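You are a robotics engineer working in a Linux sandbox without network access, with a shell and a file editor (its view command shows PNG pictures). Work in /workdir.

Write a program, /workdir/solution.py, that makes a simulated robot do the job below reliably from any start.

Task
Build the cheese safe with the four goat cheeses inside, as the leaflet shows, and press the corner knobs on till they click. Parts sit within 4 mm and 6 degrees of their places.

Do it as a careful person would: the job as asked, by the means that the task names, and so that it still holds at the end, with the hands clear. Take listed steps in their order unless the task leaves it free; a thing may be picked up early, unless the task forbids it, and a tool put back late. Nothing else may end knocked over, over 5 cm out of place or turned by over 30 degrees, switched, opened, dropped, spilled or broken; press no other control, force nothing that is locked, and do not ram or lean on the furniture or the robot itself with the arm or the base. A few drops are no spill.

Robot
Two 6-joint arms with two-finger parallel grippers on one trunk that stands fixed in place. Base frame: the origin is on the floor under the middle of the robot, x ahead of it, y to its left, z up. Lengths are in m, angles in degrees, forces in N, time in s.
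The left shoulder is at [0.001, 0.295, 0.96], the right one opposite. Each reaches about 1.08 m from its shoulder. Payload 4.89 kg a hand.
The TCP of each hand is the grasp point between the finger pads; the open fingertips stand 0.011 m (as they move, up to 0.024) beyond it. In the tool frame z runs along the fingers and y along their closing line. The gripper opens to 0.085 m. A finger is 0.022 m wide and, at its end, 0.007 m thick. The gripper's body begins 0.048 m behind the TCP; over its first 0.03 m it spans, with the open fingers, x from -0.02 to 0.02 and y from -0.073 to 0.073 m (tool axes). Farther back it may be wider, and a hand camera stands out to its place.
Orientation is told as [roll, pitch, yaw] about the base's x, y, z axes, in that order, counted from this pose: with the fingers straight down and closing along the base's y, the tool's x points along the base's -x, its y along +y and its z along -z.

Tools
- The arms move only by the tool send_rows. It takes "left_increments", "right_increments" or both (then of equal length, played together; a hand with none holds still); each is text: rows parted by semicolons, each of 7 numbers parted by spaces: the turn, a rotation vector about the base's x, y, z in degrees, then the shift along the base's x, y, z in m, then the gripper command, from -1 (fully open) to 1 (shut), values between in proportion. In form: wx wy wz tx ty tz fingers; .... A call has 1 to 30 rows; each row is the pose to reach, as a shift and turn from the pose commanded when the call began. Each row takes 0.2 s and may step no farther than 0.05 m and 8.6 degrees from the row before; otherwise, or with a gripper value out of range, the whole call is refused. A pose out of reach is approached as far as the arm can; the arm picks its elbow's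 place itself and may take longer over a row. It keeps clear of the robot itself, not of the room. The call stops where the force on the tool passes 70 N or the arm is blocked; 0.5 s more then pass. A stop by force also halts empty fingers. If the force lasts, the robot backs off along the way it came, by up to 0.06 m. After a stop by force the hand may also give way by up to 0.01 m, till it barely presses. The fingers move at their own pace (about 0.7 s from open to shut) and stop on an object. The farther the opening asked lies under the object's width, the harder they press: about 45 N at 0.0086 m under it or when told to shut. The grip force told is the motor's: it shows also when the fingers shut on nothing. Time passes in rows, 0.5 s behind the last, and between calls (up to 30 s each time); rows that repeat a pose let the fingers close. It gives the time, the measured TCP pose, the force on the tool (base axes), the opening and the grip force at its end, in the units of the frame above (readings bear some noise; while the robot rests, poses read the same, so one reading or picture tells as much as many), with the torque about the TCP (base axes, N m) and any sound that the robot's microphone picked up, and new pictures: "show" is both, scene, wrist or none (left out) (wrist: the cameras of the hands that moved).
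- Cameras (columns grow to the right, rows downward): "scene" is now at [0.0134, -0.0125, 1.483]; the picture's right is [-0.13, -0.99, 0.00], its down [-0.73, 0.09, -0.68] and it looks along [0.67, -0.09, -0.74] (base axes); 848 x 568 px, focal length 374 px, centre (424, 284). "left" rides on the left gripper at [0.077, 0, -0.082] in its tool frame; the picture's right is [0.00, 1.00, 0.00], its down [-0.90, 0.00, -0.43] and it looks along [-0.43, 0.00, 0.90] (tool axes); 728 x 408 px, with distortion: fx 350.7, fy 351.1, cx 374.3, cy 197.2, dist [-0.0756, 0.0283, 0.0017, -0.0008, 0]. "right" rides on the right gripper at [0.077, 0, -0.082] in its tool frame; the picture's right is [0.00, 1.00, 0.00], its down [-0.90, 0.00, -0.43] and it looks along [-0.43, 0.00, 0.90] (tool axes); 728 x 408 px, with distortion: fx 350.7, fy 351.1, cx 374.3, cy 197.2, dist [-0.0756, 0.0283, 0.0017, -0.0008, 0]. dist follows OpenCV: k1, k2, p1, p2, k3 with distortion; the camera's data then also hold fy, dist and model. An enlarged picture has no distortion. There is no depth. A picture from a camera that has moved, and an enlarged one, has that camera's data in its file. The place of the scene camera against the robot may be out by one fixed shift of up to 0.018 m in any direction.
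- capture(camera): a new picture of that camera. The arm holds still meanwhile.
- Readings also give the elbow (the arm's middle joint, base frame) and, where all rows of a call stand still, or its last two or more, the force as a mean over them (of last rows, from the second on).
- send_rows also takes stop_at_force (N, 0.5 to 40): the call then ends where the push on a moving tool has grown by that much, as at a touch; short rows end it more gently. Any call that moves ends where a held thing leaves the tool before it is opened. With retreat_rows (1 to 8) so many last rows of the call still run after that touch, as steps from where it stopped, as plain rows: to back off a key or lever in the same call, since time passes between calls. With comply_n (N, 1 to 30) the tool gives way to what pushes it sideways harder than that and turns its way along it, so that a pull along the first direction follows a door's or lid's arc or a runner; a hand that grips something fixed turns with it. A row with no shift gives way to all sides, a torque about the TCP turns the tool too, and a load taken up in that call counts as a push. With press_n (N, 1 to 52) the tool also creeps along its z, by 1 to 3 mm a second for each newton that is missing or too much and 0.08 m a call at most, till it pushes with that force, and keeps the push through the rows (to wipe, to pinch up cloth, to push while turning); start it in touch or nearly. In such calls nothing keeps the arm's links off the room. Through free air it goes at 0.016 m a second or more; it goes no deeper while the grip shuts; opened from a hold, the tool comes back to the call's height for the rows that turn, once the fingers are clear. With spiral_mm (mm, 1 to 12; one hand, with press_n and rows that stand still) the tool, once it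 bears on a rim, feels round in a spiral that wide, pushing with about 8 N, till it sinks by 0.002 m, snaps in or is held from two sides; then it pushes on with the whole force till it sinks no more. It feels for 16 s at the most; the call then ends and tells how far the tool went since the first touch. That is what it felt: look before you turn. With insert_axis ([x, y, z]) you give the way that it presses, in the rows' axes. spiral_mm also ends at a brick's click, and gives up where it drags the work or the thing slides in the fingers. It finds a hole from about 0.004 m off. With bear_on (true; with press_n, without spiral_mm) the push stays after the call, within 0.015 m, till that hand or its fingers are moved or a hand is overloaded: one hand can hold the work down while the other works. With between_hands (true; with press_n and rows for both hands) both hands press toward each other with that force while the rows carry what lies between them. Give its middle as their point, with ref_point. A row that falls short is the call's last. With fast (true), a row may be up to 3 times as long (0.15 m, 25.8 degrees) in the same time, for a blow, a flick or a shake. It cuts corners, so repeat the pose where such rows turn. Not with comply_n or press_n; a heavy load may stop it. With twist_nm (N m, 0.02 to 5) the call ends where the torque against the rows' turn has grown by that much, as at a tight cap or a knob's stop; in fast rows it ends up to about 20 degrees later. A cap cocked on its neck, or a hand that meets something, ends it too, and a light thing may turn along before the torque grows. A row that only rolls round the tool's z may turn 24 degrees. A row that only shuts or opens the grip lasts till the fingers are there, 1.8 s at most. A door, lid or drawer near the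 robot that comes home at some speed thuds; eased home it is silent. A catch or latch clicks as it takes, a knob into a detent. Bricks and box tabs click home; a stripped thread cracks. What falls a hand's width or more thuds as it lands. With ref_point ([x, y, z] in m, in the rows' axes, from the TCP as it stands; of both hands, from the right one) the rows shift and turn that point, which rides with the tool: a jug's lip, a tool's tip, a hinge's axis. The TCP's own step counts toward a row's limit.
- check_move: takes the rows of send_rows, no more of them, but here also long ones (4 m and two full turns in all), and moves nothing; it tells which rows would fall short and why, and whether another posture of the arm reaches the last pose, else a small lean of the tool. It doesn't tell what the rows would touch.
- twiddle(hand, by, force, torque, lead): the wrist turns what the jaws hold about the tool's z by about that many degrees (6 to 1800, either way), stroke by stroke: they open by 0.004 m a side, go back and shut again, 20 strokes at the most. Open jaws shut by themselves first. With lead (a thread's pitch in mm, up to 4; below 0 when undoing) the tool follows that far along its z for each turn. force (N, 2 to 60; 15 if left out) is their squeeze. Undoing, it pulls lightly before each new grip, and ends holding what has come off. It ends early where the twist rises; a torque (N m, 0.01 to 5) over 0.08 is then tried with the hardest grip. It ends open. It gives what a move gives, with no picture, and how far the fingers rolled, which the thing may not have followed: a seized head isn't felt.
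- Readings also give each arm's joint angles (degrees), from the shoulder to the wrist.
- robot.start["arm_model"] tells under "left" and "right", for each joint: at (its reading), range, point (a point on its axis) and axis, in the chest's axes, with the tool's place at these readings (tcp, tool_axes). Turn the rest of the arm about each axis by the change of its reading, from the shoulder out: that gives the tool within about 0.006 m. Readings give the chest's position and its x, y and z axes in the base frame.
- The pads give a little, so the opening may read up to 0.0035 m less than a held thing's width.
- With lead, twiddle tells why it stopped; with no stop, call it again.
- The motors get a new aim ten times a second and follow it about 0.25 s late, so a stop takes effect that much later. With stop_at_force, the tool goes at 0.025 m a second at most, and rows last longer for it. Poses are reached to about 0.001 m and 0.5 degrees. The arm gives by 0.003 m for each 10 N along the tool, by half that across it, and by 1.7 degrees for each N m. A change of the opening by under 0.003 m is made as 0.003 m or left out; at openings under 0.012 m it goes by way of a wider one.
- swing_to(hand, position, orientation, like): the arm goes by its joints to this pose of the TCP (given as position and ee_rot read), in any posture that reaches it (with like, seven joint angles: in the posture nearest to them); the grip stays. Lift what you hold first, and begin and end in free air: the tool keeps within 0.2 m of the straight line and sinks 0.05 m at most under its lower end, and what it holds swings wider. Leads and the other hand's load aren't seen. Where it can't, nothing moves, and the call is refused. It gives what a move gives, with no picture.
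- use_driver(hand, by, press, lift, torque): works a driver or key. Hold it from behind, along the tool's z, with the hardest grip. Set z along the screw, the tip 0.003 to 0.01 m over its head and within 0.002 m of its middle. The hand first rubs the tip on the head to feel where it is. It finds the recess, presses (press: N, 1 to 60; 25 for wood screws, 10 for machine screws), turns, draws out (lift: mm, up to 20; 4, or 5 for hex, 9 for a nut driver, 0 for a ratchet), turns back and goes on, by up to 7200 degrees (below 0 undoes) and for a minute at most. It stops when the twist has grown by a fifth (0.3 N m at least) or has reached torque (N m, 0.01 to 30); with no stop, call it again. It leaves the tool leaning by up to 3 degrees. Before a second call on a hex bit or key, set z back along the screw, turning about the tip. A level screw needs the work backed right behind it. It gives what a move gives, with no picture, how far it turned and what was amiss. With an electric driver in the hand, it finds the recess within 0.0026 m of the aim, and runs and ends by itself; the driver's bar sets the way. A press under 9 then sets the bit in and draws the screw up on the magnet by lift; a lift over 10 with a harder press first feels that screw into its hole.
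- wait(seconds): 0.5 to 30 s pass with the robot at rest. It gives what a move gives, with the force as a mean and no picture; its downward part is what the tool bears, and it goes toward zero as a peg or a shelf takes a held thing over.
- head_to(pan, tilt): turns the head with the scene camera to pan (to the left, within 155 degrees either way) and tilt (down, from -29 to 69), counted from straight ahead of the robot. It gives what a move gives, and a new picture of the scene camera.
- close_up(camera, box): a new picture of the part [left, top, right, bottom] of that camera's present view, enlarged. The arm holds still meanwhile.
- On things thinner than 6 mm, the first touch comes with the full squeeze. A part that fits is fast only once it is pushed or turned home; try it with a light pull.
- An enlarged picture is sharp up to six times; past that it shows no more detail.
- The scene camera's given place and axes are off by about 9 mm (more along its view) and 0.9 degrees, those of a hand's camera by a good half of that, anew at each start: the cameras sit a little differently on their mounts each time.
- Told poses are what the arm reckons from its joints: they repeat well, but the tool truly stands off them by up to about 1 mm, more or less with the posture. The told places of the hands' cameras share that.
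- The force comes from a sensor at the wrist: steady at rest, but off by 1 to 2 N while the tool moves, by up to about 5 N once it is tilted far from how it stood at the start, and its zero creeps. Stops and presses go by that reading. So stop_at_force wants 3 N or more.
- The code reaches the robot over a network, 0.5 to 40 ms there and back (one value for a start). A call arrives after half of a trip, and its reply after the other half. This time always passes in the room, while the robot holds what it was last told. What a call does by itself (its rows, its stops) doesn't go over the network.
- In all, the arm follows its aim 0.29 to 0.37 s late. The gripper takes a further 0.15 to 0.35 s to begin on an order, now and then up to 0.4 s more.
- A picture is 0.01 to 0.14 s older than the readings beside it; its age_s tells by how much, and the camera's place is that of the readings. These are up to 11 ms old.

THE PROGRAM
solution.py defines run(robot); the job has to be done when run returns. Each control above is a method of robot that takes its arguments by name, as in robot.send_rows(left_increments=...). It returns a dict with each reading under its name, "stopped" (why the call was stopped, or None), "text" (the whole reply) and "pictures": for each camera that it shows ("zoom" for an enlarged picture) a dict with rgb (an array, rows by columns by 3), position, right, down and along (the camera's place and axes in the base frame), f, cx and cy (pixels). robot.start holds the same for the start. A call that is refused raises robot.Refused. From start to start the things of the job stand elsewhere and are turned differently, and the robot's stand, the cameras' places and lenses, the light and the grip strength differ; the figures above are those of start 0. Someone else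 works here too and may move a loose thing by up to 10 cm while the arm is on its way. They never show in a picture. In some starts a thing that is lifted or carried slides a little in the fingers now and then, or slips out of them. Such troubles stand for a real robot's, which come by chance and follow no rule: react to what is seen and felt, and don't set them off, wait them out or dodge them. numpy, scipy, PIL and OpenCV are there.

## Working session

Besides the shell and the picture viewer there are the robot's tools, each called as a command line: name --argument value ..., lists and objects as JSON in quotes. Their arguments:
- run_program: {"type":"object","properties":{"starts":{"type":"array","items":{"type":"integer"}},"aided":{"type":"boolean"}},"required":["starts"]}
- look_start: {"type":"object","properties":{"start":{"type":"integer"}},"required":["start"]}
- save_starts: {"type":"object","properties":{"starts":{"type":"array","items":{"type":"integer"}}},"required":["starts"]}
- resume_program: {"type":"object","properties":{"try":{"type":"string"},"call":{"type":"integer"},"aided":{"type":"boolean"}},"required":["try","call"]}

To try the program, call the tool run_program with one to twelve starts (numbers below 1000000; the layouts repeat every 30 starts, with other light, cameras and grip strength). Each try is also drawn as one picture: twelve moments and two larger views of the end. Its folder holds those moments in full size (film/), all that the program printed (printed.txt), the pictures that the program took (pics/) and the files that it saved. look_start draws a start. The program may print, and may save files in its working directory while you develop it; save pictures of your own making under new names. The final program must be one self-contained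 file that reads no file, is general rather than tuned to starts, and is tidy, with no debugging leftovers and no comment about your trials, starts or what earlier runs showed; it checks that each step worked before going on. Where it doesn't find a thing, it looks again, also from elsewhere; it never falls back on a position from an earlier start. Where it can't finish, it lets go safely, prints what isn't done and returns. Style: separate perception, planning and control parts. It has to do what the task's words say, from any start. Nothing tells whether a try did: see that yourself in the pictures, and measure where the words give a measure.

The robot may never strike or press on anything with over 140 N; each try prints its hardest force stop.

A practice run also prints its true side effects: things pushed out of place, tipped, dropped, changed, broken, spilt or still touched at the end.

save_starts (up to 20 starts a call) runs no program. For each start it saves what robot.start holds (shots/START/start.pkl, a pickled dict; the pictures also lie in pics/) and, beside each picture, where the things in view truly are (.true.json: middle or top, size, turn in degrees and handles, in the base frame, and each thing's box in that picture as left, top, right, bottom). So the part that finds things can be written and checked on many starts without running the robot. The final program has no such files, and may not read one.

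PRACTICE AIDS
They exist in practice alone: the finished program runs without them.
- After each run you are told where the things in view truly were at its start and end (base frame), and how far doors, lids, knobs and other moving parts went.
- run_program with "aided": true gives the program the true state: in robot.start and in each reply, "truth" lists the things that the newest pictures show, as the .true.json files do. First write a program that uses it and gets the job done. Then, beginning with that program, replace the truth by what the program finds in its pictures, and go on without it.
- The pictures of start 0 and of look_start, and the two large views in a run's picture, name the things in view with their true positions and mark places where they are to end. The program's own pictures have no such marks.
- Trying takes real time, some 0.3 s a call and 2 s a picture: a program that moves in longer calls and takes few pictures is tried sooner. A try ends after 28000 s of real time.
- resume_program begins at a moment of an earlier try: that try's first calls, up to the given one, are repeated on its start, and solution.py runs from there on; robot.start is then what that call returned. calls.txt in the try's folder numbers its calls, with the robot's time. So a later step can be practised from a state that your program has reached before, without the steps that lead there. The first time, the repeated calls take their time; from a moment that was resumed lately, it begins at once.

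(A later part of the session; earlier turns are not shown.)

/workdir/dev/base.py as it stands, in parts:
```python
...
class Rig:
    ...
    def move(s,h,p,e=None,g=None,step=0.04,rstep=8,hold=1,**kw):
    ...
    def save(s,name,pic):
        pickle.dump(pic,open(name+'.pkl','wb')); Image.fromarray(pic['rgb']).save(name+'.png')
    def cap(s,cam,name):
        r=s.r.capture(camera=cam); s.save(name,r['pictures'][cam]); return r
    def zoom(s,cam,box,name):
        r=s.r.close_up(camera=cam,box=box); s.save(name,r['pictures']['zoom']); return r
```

run_program --starts '[0]' --aided true

```text
start 0: the program ran to its end; ended at 17 s after 18 calls; force stops 0; side effects: none; picture: runs/003_start0/film.png
truly, at the start (base frame, m): cheese safe floor middle [0.829, -0.267, 0.757], turned -45.0 degrees; drying rack middle [0.691, 0.019, 0.776], turned -45.0 degrees; goat cheese middle [0.861, -0.448, 0.753], turned -45.0 degrees; goat cheese middle [0.917, -0.504, 0.753], turned -45.0 degrees; goat cheese middle [0.974, -0.561, 0.753], turned -45.0 degrees; goat cheese middle [1.03, -0.617, 0.753], turned -45.0 degrees; grooved post middle [0.906, -0.395, 0.82], turned -45.0 degrees; grooved post middle [0.945, -0.433, 0.82], turned -45.0 degrees; grooved post middle [0.949, -0.352, 0.82], turned -45.0 degrees; grooved post middle [0.988, -0.391, 0.82], turned -45.0 degrees; gauze panel middle [0.489, -0.016, 0.801], turned 45.0 degrees; gauze panel middle [0.529, -0.055, 0.801], turned 45.0 degrees; gauze panel middle [0.569, -0.095, 0.801], turned 45.0 degrees; front panel middle [0.612, -0.138, 0.801], turned 45.0 degrees; safe roof middle [1.105, -0.472, 0.762], turned -45.0 degrees; corner knob middle [0.614, -0.206, 0.753], turned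 -45.0 degrees
truly, at the end (base frame, m): cheese safe floor middle [0.829, -0.267, 0.757], turned -45.0 degrees; drying rack middle [0.691, 0.019, 0.776], turned -45.0 degrees; goat cheese middle [0.861, -0.448, 0.753], turned -45.0 degrees; goat cheese middle [0.917, -0.504, 0.753], turned -45.0 degrees; goat cheese middle [0.974, -0.561, 0.753], turned -45.0 degrees; goat cheese middle [1.03, -0.617, 0.753], turned -45.0 degrees; grooved post middle [0.906, -0.395, 0.82], turned -45.0 degrees; grooved post middle [0.945, -0.433, 0.82], turned -45.0 degrees; grooved post middle [0.949, -0.352, 0.82], turned -45.0 degrees; grooved post middle [0.988, -0.391, 0.82], turned -45.0 degrees; gauze panel middle [0.489, -0.016, 0.801], turned 45.0 degrees; gauze panel middle [0.529, -0.055, 0.801], turned 45.0 degrees; gauze panel middle [0.569, -0.095, 0.801], turned 45.0 degrees; front panel middle [0.612, -0.138, 0.801], turned 45.0 degrees; safe roof middle [1.105, -0.472, 0.762], turned -45.0 degrees; corner knob middle [0.614, -0.206, 0.753], turned -45.0 degrees
 0.6658 -0.147   0.962 ] [-0.2, -0.1, 45.0] F [0.8, -0.1, 0.0] w 0.0851 None
[{'name': 'cheese safe floor', 'centre': [0.829, -0.267, 0.757], 'size': [0.19, 0.19, 0.03], 'yaw': -45.0, 'tilt': 0, 'foot_top_z': [0.742, 0.772]}, {'name': 'drying rack', 'centre': [0.691, 0.019, 0.776], 'size': [0.124, 0.124, 0.069], 'yaw': -45.0, 'tilt': 0, 'foot_top_z': [0.742, 0.811]}, {'name': 'goat cheese', 'centre': [0.861, -0.448, 0.753], 'size': [0.05, 0.05, 0.022], 'yaw': -45.0, 'tilt': 0, 'foot_top_z': [0.742, 0.764]}, {'name': 'goat cheese', 'centre': [0.917, -0.504, 0.753], 'size': [0.05, 0.05, 0.022], 'yaw': -45.0, 'tilt': 0, 'foot_top_z': [0.742, 0.764]}, {'name': 'goat cheese', 'centre': [0.974, -0.561, 0.753],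 'size': [0.05, 0.05, 0.022], 'yaw': -45.0, 'tilt': 0, 'foot_top_z': [0.742, 0.764]}, {'name': 'goat cheese', 'centre': [1.03, -0.617, 0.753], 'size': [0.05, 0.05, 0.022], 'yaw': -45.0, 'tilt': 0, 'foot_top_z': [0.742, 0.764]}, {'name': 'grooved post', 'centre': [0.906, -0.395, 0.82], 'size': [0.02, 0.02, 0.157], 'yaw': -45.0, 'tilt': 0, 'foot_top_z': [0.742, 0.899]}, {'name': 'grooved post', 'centre': [0.945, -0.433, 0.82], 'size': [0.02, 0.02, 0.157], 'yaw': -45.0, 'tilt': 0, 'foot_top_z': [0.742, 0.899]}, {'name': 'grooved post', 'centre': [0.949, -0.352, 0.82], 'size': [0.02, 0.02, 0.157], 'yaw': -45.0, 'tilt': 0, 'foot_top_z': [0.742, 0.899]}, {'name': 'grooved post', 'centre': [0.988, -0.391, 0.82], 'size': [0.02, 0.02, 0.157], 'yaw': -45.0, 'tilt': 0, 'foot_top_z': [0.742, 0.899]}, {'name': 'gauze panel', 'centre': [0.489, -0.016, 0.801], 'size': [0.139, 0.007, 0.117], 'yaw': 45.0, 'tilt': 0, 'foot_top_z': [0.742, 0.859]}, {'name': 'gauze panel', 'centre': [0.529, -0.055, 0.801], 'size': [0.139, 0.007, 0.117], 'yaw': 45.0, 'tilt': 0, 'foot_top_z': [0.742, 0.859]}, {'name': 'gauze panel', 'centre': [0.569, -0.095, 0.801], 'size': [0.139, 0.007, 0.117], 'yaw': 45.0, 'tilt': 0, 'foot_top_z': [0.742, 0.859]}, {'name': 'front panel', 'centre': [0.612, -0.138, 0.801], 'size': [0.139, 0.017, 0.117], 'yaw': 45.0, 'tilt': 0, 'foot_top_z': [0.742, 0.859]}, {'name': 'safe roof', 'centre': [1.105, -0.472, 0.762], 'size': [0.19, 0.19, 0.04], 'yaw': -45.0, 'tilt': 0, 'foot_top_z': [0.742, 0.782]}, {'name': 'corner knob', 'centre': [0.614, -0.206, 0.753], 'size': [0.02, 0.02, 0.023], 'yaw': -45.0, 'tilt': 0, 'foot_top_z': [0.742, 0.765]}]
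move right [ 0.5744 -0.0549  0.962 ] [0, 0, 45] -> [ 0.5746 -0.0549  0.962 ] [0.2, 0.2, 45.0] F [-0.2, -0.1, 0.9] w 0.0851 None
```

```bash
cd /workdir; ls -R runs/003_start0; cut -c1-250 runs/003_start0/printed.txt; cat runs/003_start0/calls.txt | cut -c1-200
```

```text
runs/003_start0:
a_leaf.pkl
a_leaf.png
a_left.pkl
a_left.png
a_right.pkl
a_right.png
a_scene.pkl
a_scene.png
b_leaf.pkl
b_leaf.png
b_leafz.pkl
b_leafz.png
c_floor.pkl
c_floor.png
c_knobs.pkl
c_knobs.png
c_panels.pkl
c_panels.png
c_posts.pkl
c_posts.png
c_roof.pkl
c_roof.png
calls.txt
film
film.png
pics
printed.txt
solution.py

runs/003_start0/film:
00_0s.png
01_0s.png
02_3s.png
03_3s.png
04_3s.png
05_9s.png
06_9s.png
07_15s.png
08_15s.png
09_15s.png
10_17s.png
11_17s.png

runs/003_start0/pics:
000_left.json
000_left.png
000_right.json
000_right.png
000_scene.json
000_scene.png
002_scene.json
002_scene.png
003_zoom.json
003_zoom.png
004_zoom.json
004_zoom.png
005_zoom.json
005_zoom.png
007_right.json
007_right.png
008_zoom.json
008_zoom.png
011_right.json
011_right.png
013_right.json
013_right.png
015_right.json
015_right.png
018_right.json
018_right.png
020_right.json
020_right.png
[{'name': 'cheese safe floor', 'centre': [0.829, -0.267, 0.757], 'size': [0.19, 0.19, 0.03], 'yaw': -45.0, 'tilt': 0, 'foot_top_z': [0.742, 0.772]}, {'name': 'drying rack', 'centre': [0.691, 0.019, 0.776], 'size': [0.124, 0.124, 0.069], 'yaw': -45.0,
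move left [0.45 0.35 1.1 ] None -> [0.4495 0.3502 1.0998] [0.0, 0.1, 0.1] F [0.4, -0.1, -0.2] w 0.0851 None
taken
[{'name': 'cheese safe floor', 'centre': [0.829, -0.267, 0.757], 'size': [0.19, 0.19, 0.03], 'yaw': -45.0, 'tilt': 0, 'foot_top_z': [0.742, 0.772]}, {'name': 'drying rack', 'centre': [0.691, 0.019, 0.776], 'size': [0.124, 0.124, 0.069], 'yaw': -45.0,
move right [ 0.7866 -0.1963  1.062 ] [0, -35, 45] -> [ 0.7861 -0.196   1.0618] [0.2, -35.1, 44.9] F [-0.3, -0.2, -1.2] w 0.0851 None
move right [ 0.8502 -0.2458  0.942 ] [0, 0, 45] -> [ 0.8499 -0.246   0.9421] [0.0, 0.1, 45.0] F [-0.3, 0.2, 0.3] w 0.0851 None
[{'name': 'cheese safe floor', 'centre': [0.829, -0.267, 0.757], 'size': [0.19, 0.19, 0.03], 'yaw': -45.0, 'tilt': 0, 'foot_top_z': [0.742, 0.772]}, {'name': 'drying rack', 'centre': [0.691, 0.019, 0.776], 'size': [0.124, 0.124, 0.069], 'yaw': -45.0,
move right [ 0.9704 -0.366   0.982 ] [0, 0, 45] -> [ 0.945  -0.3424  0.9729] [-0.4, -0.3, 45.0] F [-0.5, 0.9, 0.0] w 0.0851 None
move right [ 1.0836 -0.4791  0.942 ] [0, 0, 45] -> [ 0.9466 -0.3445  0.9723] [-0.6, -0.4, 45.0] F [0.1, 0.8, -0.2] w 0.0851 None
move right [ 0.6664 -0.1468  0.962 ] [0, 0, 45] -> [ 0.6658 -0.147   0.962 ] [-0.2, -0.1, 45.0] F [0.8, -0.1, 0.0] w 0.0851 None
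[{'name': 'cheese safe floor', 'centre': [0.829, -0.267, 0.757], 'size': [0.19, 0.19, 0.03], 'yaw': -45.0, 'tilt': 0, 'foot_top_z': [0.742, 0.772]}, {'name': 'drying rack', 'centre': [0.691, 0.019, 0.776], 'size': [0.124, 0.124, 0.069], 'yaw': -45.0,
move right [ 0.5744 -0.0549  0.962 ] [0, 0, 45] -> [ 0.5746 -0.0549  0.962 ] [0.2, 0.2, 45.0] F [-0.2, -0.1, 0.9] w 0.0851 None
1 2.7 s send_rows
2 2.7 s capture
3 2.9 s close_up
4 3.2 s close_up
5 3.4 s close_up
6 6.9 s send_rows
7 6.9 s capture
8 7.0 s close_up
9 9.1 s send_rows
10 9.1 s capture
11 11.0 s send_rows
12 11.0 s capture
13 12.1 s send_rows
14 12.1 s capture
15 15.1 s send_rows
16 15.1 s capture
17 17.0 s send_rows
18 17.0 s capture
```

View /workdir/runs/003_start0/a_leaf.png

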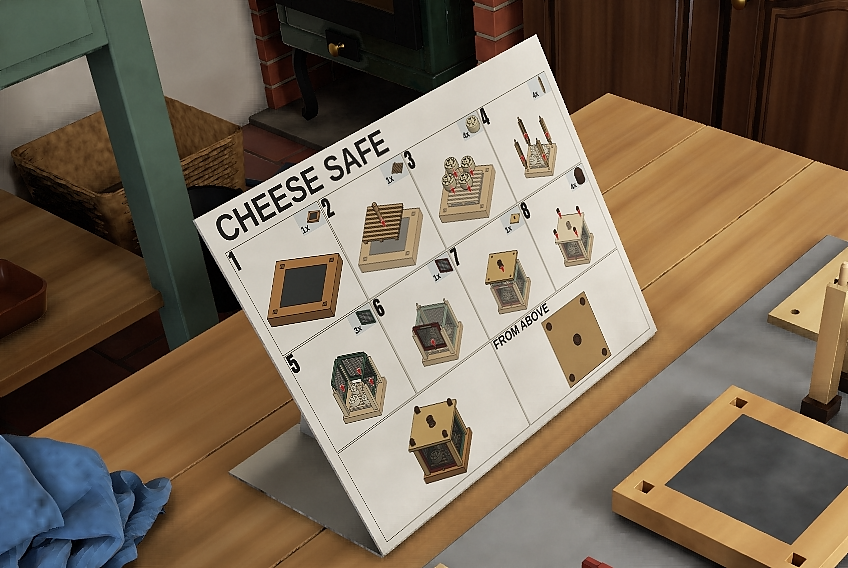

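View /workdir/runs/003_start0/b_leaf.png

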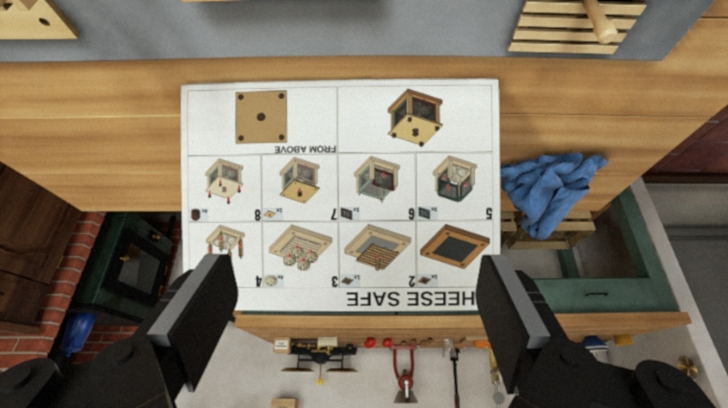

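View /workdir/runs/003_start0/a_right.png

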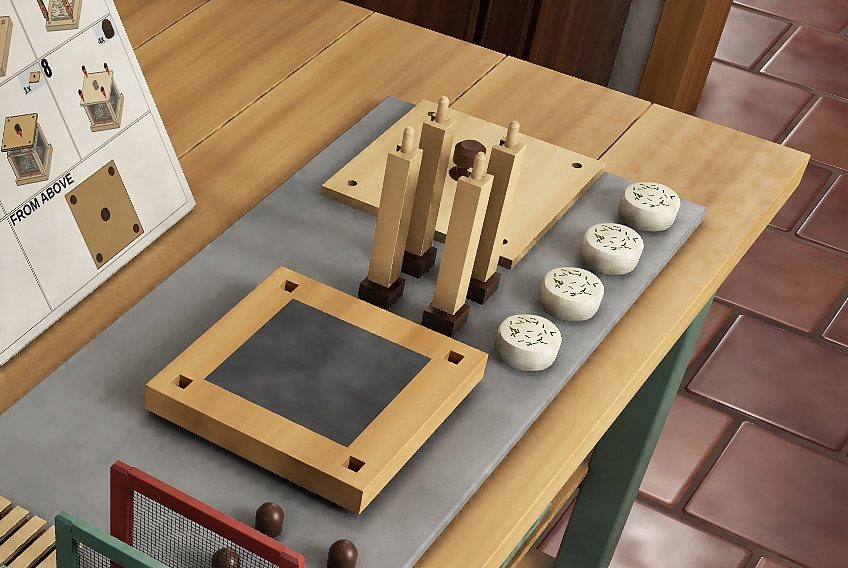

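View /workdir/runs/003_start0/a_left.png

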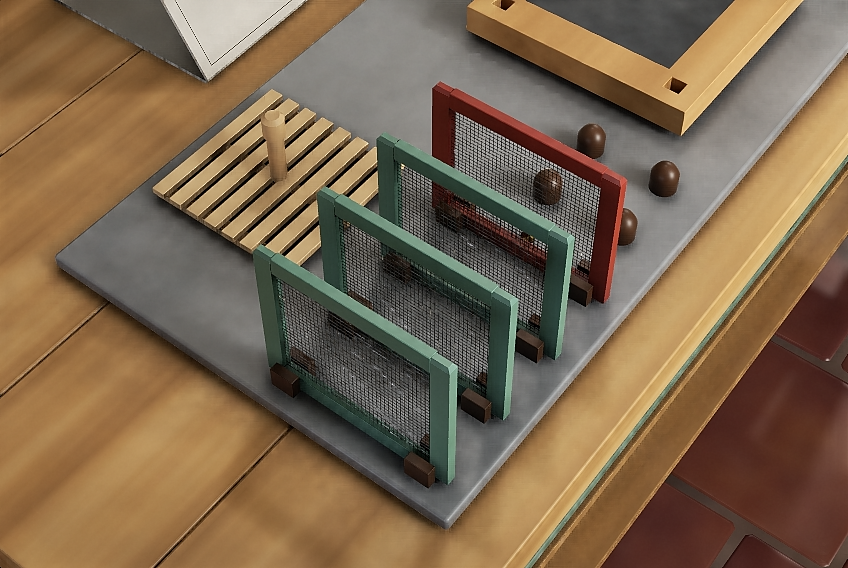

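View /workdir/runs/003_start0/c_floor.png

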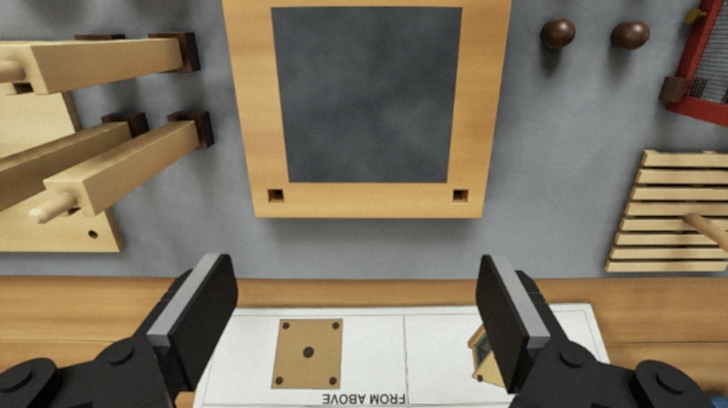

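```bash
cd /workdir; python3 -c "
from PIL import Image
Image.open('runs/003_start0/b_leafz.png').rotate(180).save('view/leaf.png')"
```

```text
(no output)
```

View /workdir/view/leaf.png

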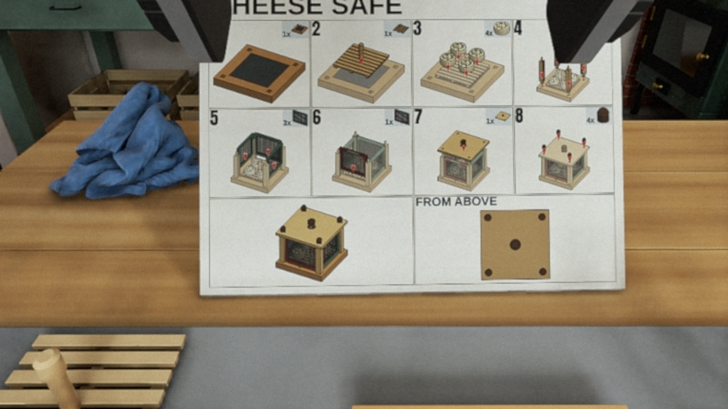

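View /workdir/runs/003_start0/c_posts.png

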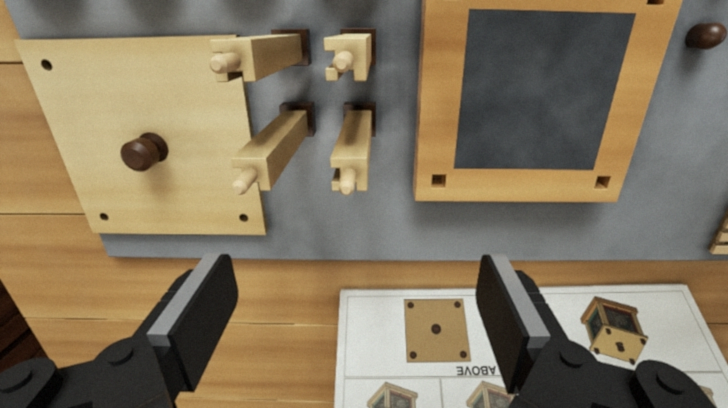

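View /workdir/runs/003_start0/c_knobs.png

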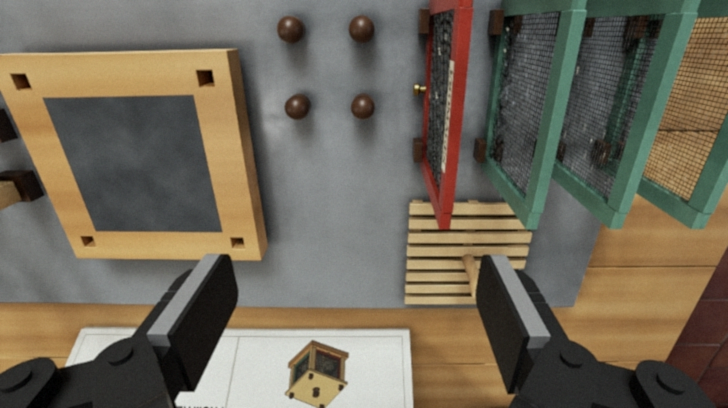

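View /workdir/runs/003_start0/film.png

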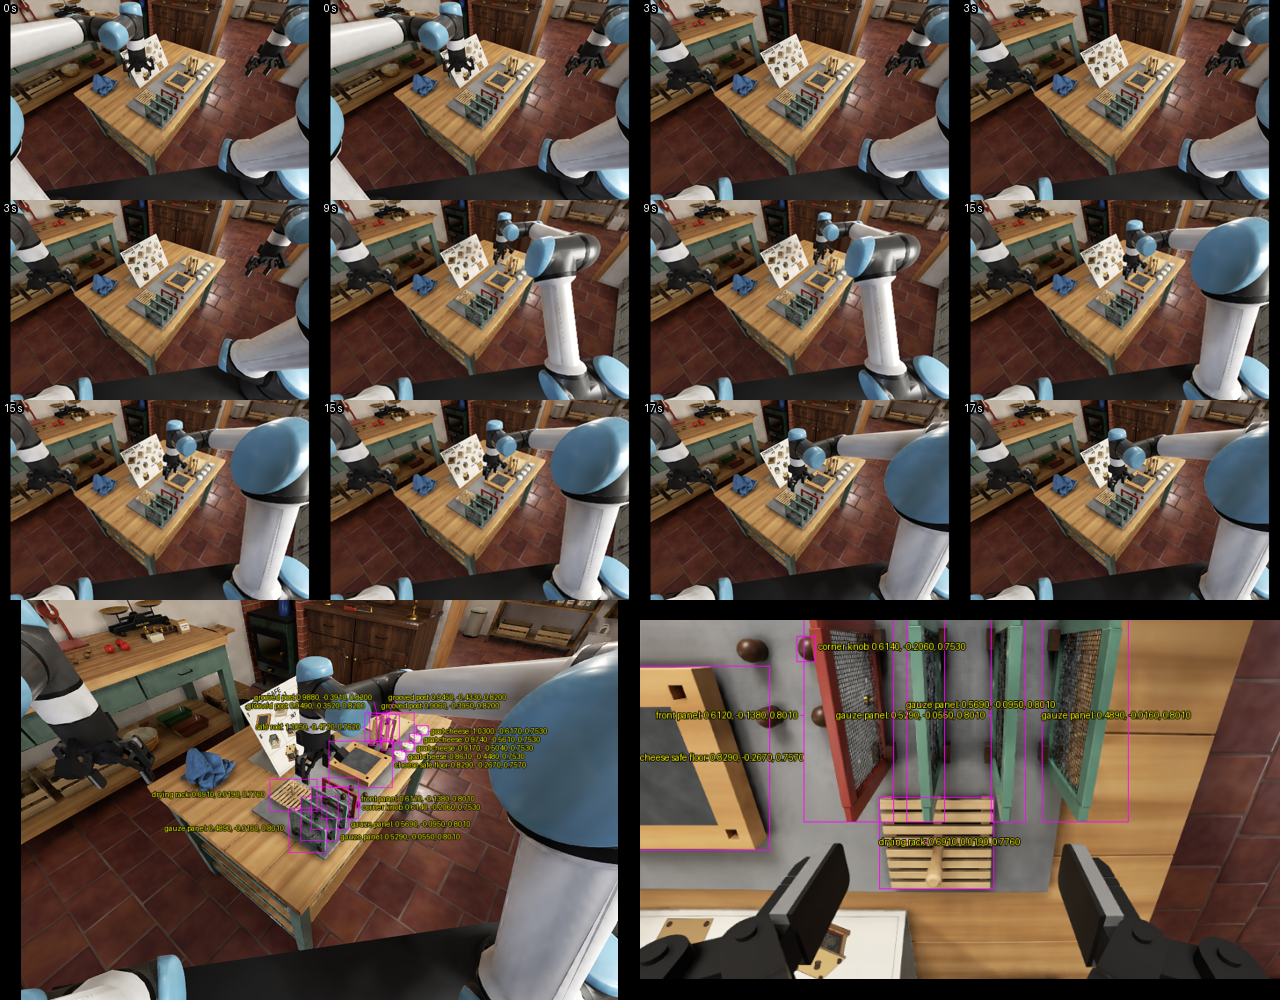

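```bash
cd /workdir; cat >> dev/base.py <<'E'
def project(pic,P):
    P=np.atleast_2d(P)-pic['position']
    x=P@pic['right'];y=P@pic['down'];z=P@pic['along'];x=x/z;y=y/z
    if 'dist' in pic:
        k1,k2,p1,p2,k3=pic['dist'];r2=x*x+y*y;s=1+k1*r2+k2*r2*r2+k3*r2**3
        x,y=x*s+2*p1*x*y+p2*(r2+2*x*x),y*s+p1*(r2+2*y*y)+2*p2*x*y
    return np.stack([pic['f']*x+pic['cx'],pic.get('fy',pic['f'])*y+pic['cy']],-1)
def boxat(pic,P,w=122):
    c=project(pic,P)[0];H,Wd=pic['rgb'].shape[:2];h=w*H/Wd
    l=np.clip(c[0]-w/2,0,Wd-w);t=np.clip(c[1]-h/2,0,H-h)
    return [int(l),int(t),int(l+w),int(t+h)]
E
cat > dev/e2.py <<'E'
def run(robot):
    g=Rig(robot)
    O=np.array([0.829,-0.267,0.742]); a=np.radians(-45)
    U=np.array([np.cos(a),np.sin(a),0]);V=np.array([-np.sin(a),np.cos(a),0]);Z=np.array([0,0,1.])
    W=lambda u,v,z:O+u*U+v*V+z*Z
    g.move('left',[0.45,0.35,1.1])
    g.move('right',W(-0.08,0.02,0.32),[0,-35,45])
    g.cap('right','b_leaf')
    for i,(x,y) in enumerate([(455,246),(378,246),(300,246),(225,243),(455,183),(378,183),(300,183),(225,183),(415,118),(262,118)]):
        g.zoom('right',[x-61,y-34,x+61,y+34],'leaf%d'%i)
    g.move('right',W(0.17,0.0,0.22),[0,-10,20])
    r=g.cap('right','posts'); p=r['pictures']['right']
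    for i,(u,v) in enumerate([(0.145,-0.035),(0.2,-0.035),(0.145,0.025),(0.2,0.025)]):
        g.zoom('right',boxat(p,W(u,v,0.14),140),'posttop%d'%i)
    g.zoom('right',boxat(p,W(0.17,0,0.07),360),'postall')
    g.move('right',W(0.0,0.0,0.22),[0,0,0])
    g.move('right',W(0.0,0.0,0.08),[0,0,45])
    r=g.cap('right','floor'); p=r['pictures']['right']
    g.move('right',W(0.0,-0.03,0.08),[0,-30,-45])
    r=g.cap('right','postside'); p=r['pictures']['right']
    g.move('right',W(-0.06,-0.06,0.2),[0,0,45])
    r=g.cap('right','floor2'); p=r['pictures']['right']
    g.zoom('right',boxat(p,W(-0.075,-0.075,0.03),122),'hole')
    g.zoom('right',boxat(p,W(-0.17,-0.085,0.01),160),'knobs')
    g.zoom('right',boxat(p,W(-0.25,-0.06,0.06),300),'front')
    g.move('right',W(-0.3,-0.06,0.2),[0,0,45])
    r=g.cap('right','pan'); p=r['pictures']['right']
    g.zoom('right',boxat(p,W(-0.305,-0.12,0.117),122),'pan_c0')
    g.zoom('right',boxat(p,W(-0.305,0.0,0.117),122),'pan_c1')
    g.zoom('right',boxat(p,W(-0.3,0.105,0.03),200),'rack')
E
cat dev/base.py dev/e2.py > solution.py
```

```text
(no output)
```

run_program --starts '[0]' --aided true

```text
start 0: the program ran to its end; ended at 25 s after 35 calls; force stops 0; side effects: none; picture: runs/004_start0/film.png
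truly, at the start (base frame, m): cheese safe floor middle [0.829, -0.267, 0.757], turned -45.0 degrees; drying rack middle [0.691, 0.019, 0.776], turned -45.0 degrees; goat cheese middle [0.861, -0.448, 0.753], turned -45.0 degrees; goat cheese middle [0.917, -0.504, 0.753], turned -45.0 degrees; goat cheese middle [0.974, -0.561, 0.753], turned -45.0 degrees; goat cheese middle [1.03, -0.617, 0.753], turned -45.0 degrees; grooved post middle [0.906, -0.395, 0.82], turned -45.0 degrees; grooved post middle [0.945, -0.433, 0.82], turned -45.0 degrees; grooved post middle [0.949, -0.352, 0.82], turned -45.0 degrees; grooved post middle [0.988, -0.391, 0.82], turned -45.0 degrees; gauze panel middle [0.489, -0.016, 0.801], turned 45.0 degrees; gauze panel middle [0.529, -0.055, 0.801], turned 45.0 degrees; gauze panel middle [0.569, -0.095, 0.801], turned 45.0 degrees; front panel middle [0.612, -0.138, 0.801], turned 45.0 degrees; safe roof middle [1.105, -0.472, 0.762], turned -45.0 degrees; corner knob middle [0.614, -0.206, 0.753], turned -45.0 degrees
truly, at the end (base frame, m): cheese safe floor middle [0.829, -0.267, 0.757], turned -45.0 degrees; drying rack middle [0.691, 0.019, 0.776], turned -45.0 degrees; goat cheese middle [0.861, -0.448, 0.753], turned -45.0 degrees; goat cheese middle [0.917, -0.504, 0.753], turned -45.0 degrees; goat cheese middle [0.974, -0.561, 0.753], turned -45.0 degrees; goat cheese middle [1.03, -0.617, 0.753], turned -45.0 degrees; grooved post middle [0.906, -0.395, 0.82], turned -45.0 degrees; grooved post middle [0.945, -0.433, 0.82], turned -45.0 degrees; gauze panel middle [0.489, -0.016, 0.801], turned 45.0 degrees; gauze panel middle [0.529, -0.055, 0.801], turned 45.0 degrees; gauze panel middle [0.569, -0.095, 0.801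], turned 45.0 degrees; front panel middle [0.612, -0.138, 0.801], turned 45.0 degrees; safe roof middle [1.105, -0.472, 0.762], turned -45.0 degrees; corner knob middle [0.614, -0.206, 0.753], turned -45.0 degrees; corner knob middle [0.653, -0.245, 0.753], turned -45.0 degrees; corner knob middle [0.657, -0.163, 0.753], turned -45.0 degrees
move left [0.45 0.35 1.1 ] None -> [0.4495 0.3502 1.0998] [0.0, 0.1, 0.1] F [0.4, -0.1, -0.2] w 0.0851 None
move right [ 0.7866 -0.1963  1.062 ] [0, -35, 45] -> [ 0.7864 -0.1962  1.0614] [0.0, -34.8, 44.8] F [-0.9, 0.0, -1.3] w 0.0851 None
move right [ 0.9492 -0.3872  0.962 ] [0, -10, 20] -> [ 0.949  -0.3878  0.962 ] [0.1, -10.2, 20.1] F [0.2, 0.6, -0.6] w 0.0851 None
move right [ 0.829 -0.267  0.962] [0, 0, 0] -> [ 0.8292 -0.2667  0.9629] [-0.1, -0.2, 0.1] F [0.5, 0.2, 0.0] w 0.0851 None
move right [ 0.829 -0.267  0.822] [0, 0, 45] -> [ 0.8295 -0.2666  0.8214] [0.1, 0.3, 44.8] F [0.2, 0.4, 0.1] w 0.0851 None
move right [ 0.8078 -0.2882  0.822 ] [0, -30, -45] -> [ 0.8078 -0.2884  0.8219] [0.1, -30.3, -45.1] F [0.5, 1.3, 0.5] w 0.0851 None
move right [ 0.7441 -0.267   0.942 ] [0, 0, 45] -> [ 0.7433 -0.2673  0.9425] [-0.2, 0.3, 45.0] F [-0.1, 0.5, 0.1] w 0.0851 None
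move right [ 0.5744 -0.0973  0.942 ] [0, 0, 45] -> [ 0.5745 -0.0967  0.9418] [0.1, -0.2, 45.4] F [0.5, 0.7, -0.1] w 0.0851 None
```

```bash
cd /workdir; cat > dev/mont.py <<'E'
import sys
from PIL import Image
out=sys.argv[1]; cols=int(sys.argv[2]); sc=float(sys.argv[3]); fs=sys.argv[4:]
rot=False
if fs[0]=='rot': rot=True; fs=fs[1:]
ims=[Image.open(f).convert('RGB') for f in fs]
if rot: ims=[i.rotate(180) for i in ims]
w=int(max(i.width for i in ims)*sc);h=int(max(i.height for i in ims)*sc)
W=Image.new('RGB',(w*cols,h*((len(ims)+cols-1)//cols)))
for k,i in enumerate(ims): W.paste(i.resize((int(i.width*sc),int(i.height*sc)),Image.LANCZOS),(w*(k%cols),h*(k//cols)))
W.save(out)
E
R=runs/004_start0; python3 dev/mont.py view/m1.png 2 1 rot $R/leaf{1,2,3,4,5,8}.png;  python3 dev/mont.py view/m2.png 2 1 $R/posttop{1,0,3,2}.png $R/postall.png $R/postside.png; python3 dev/mont.py view/m3.png 2 1 $R/{hole,knobs,front,pan_c0,pan_c1,rack}.png
```

```text
(no output)
```

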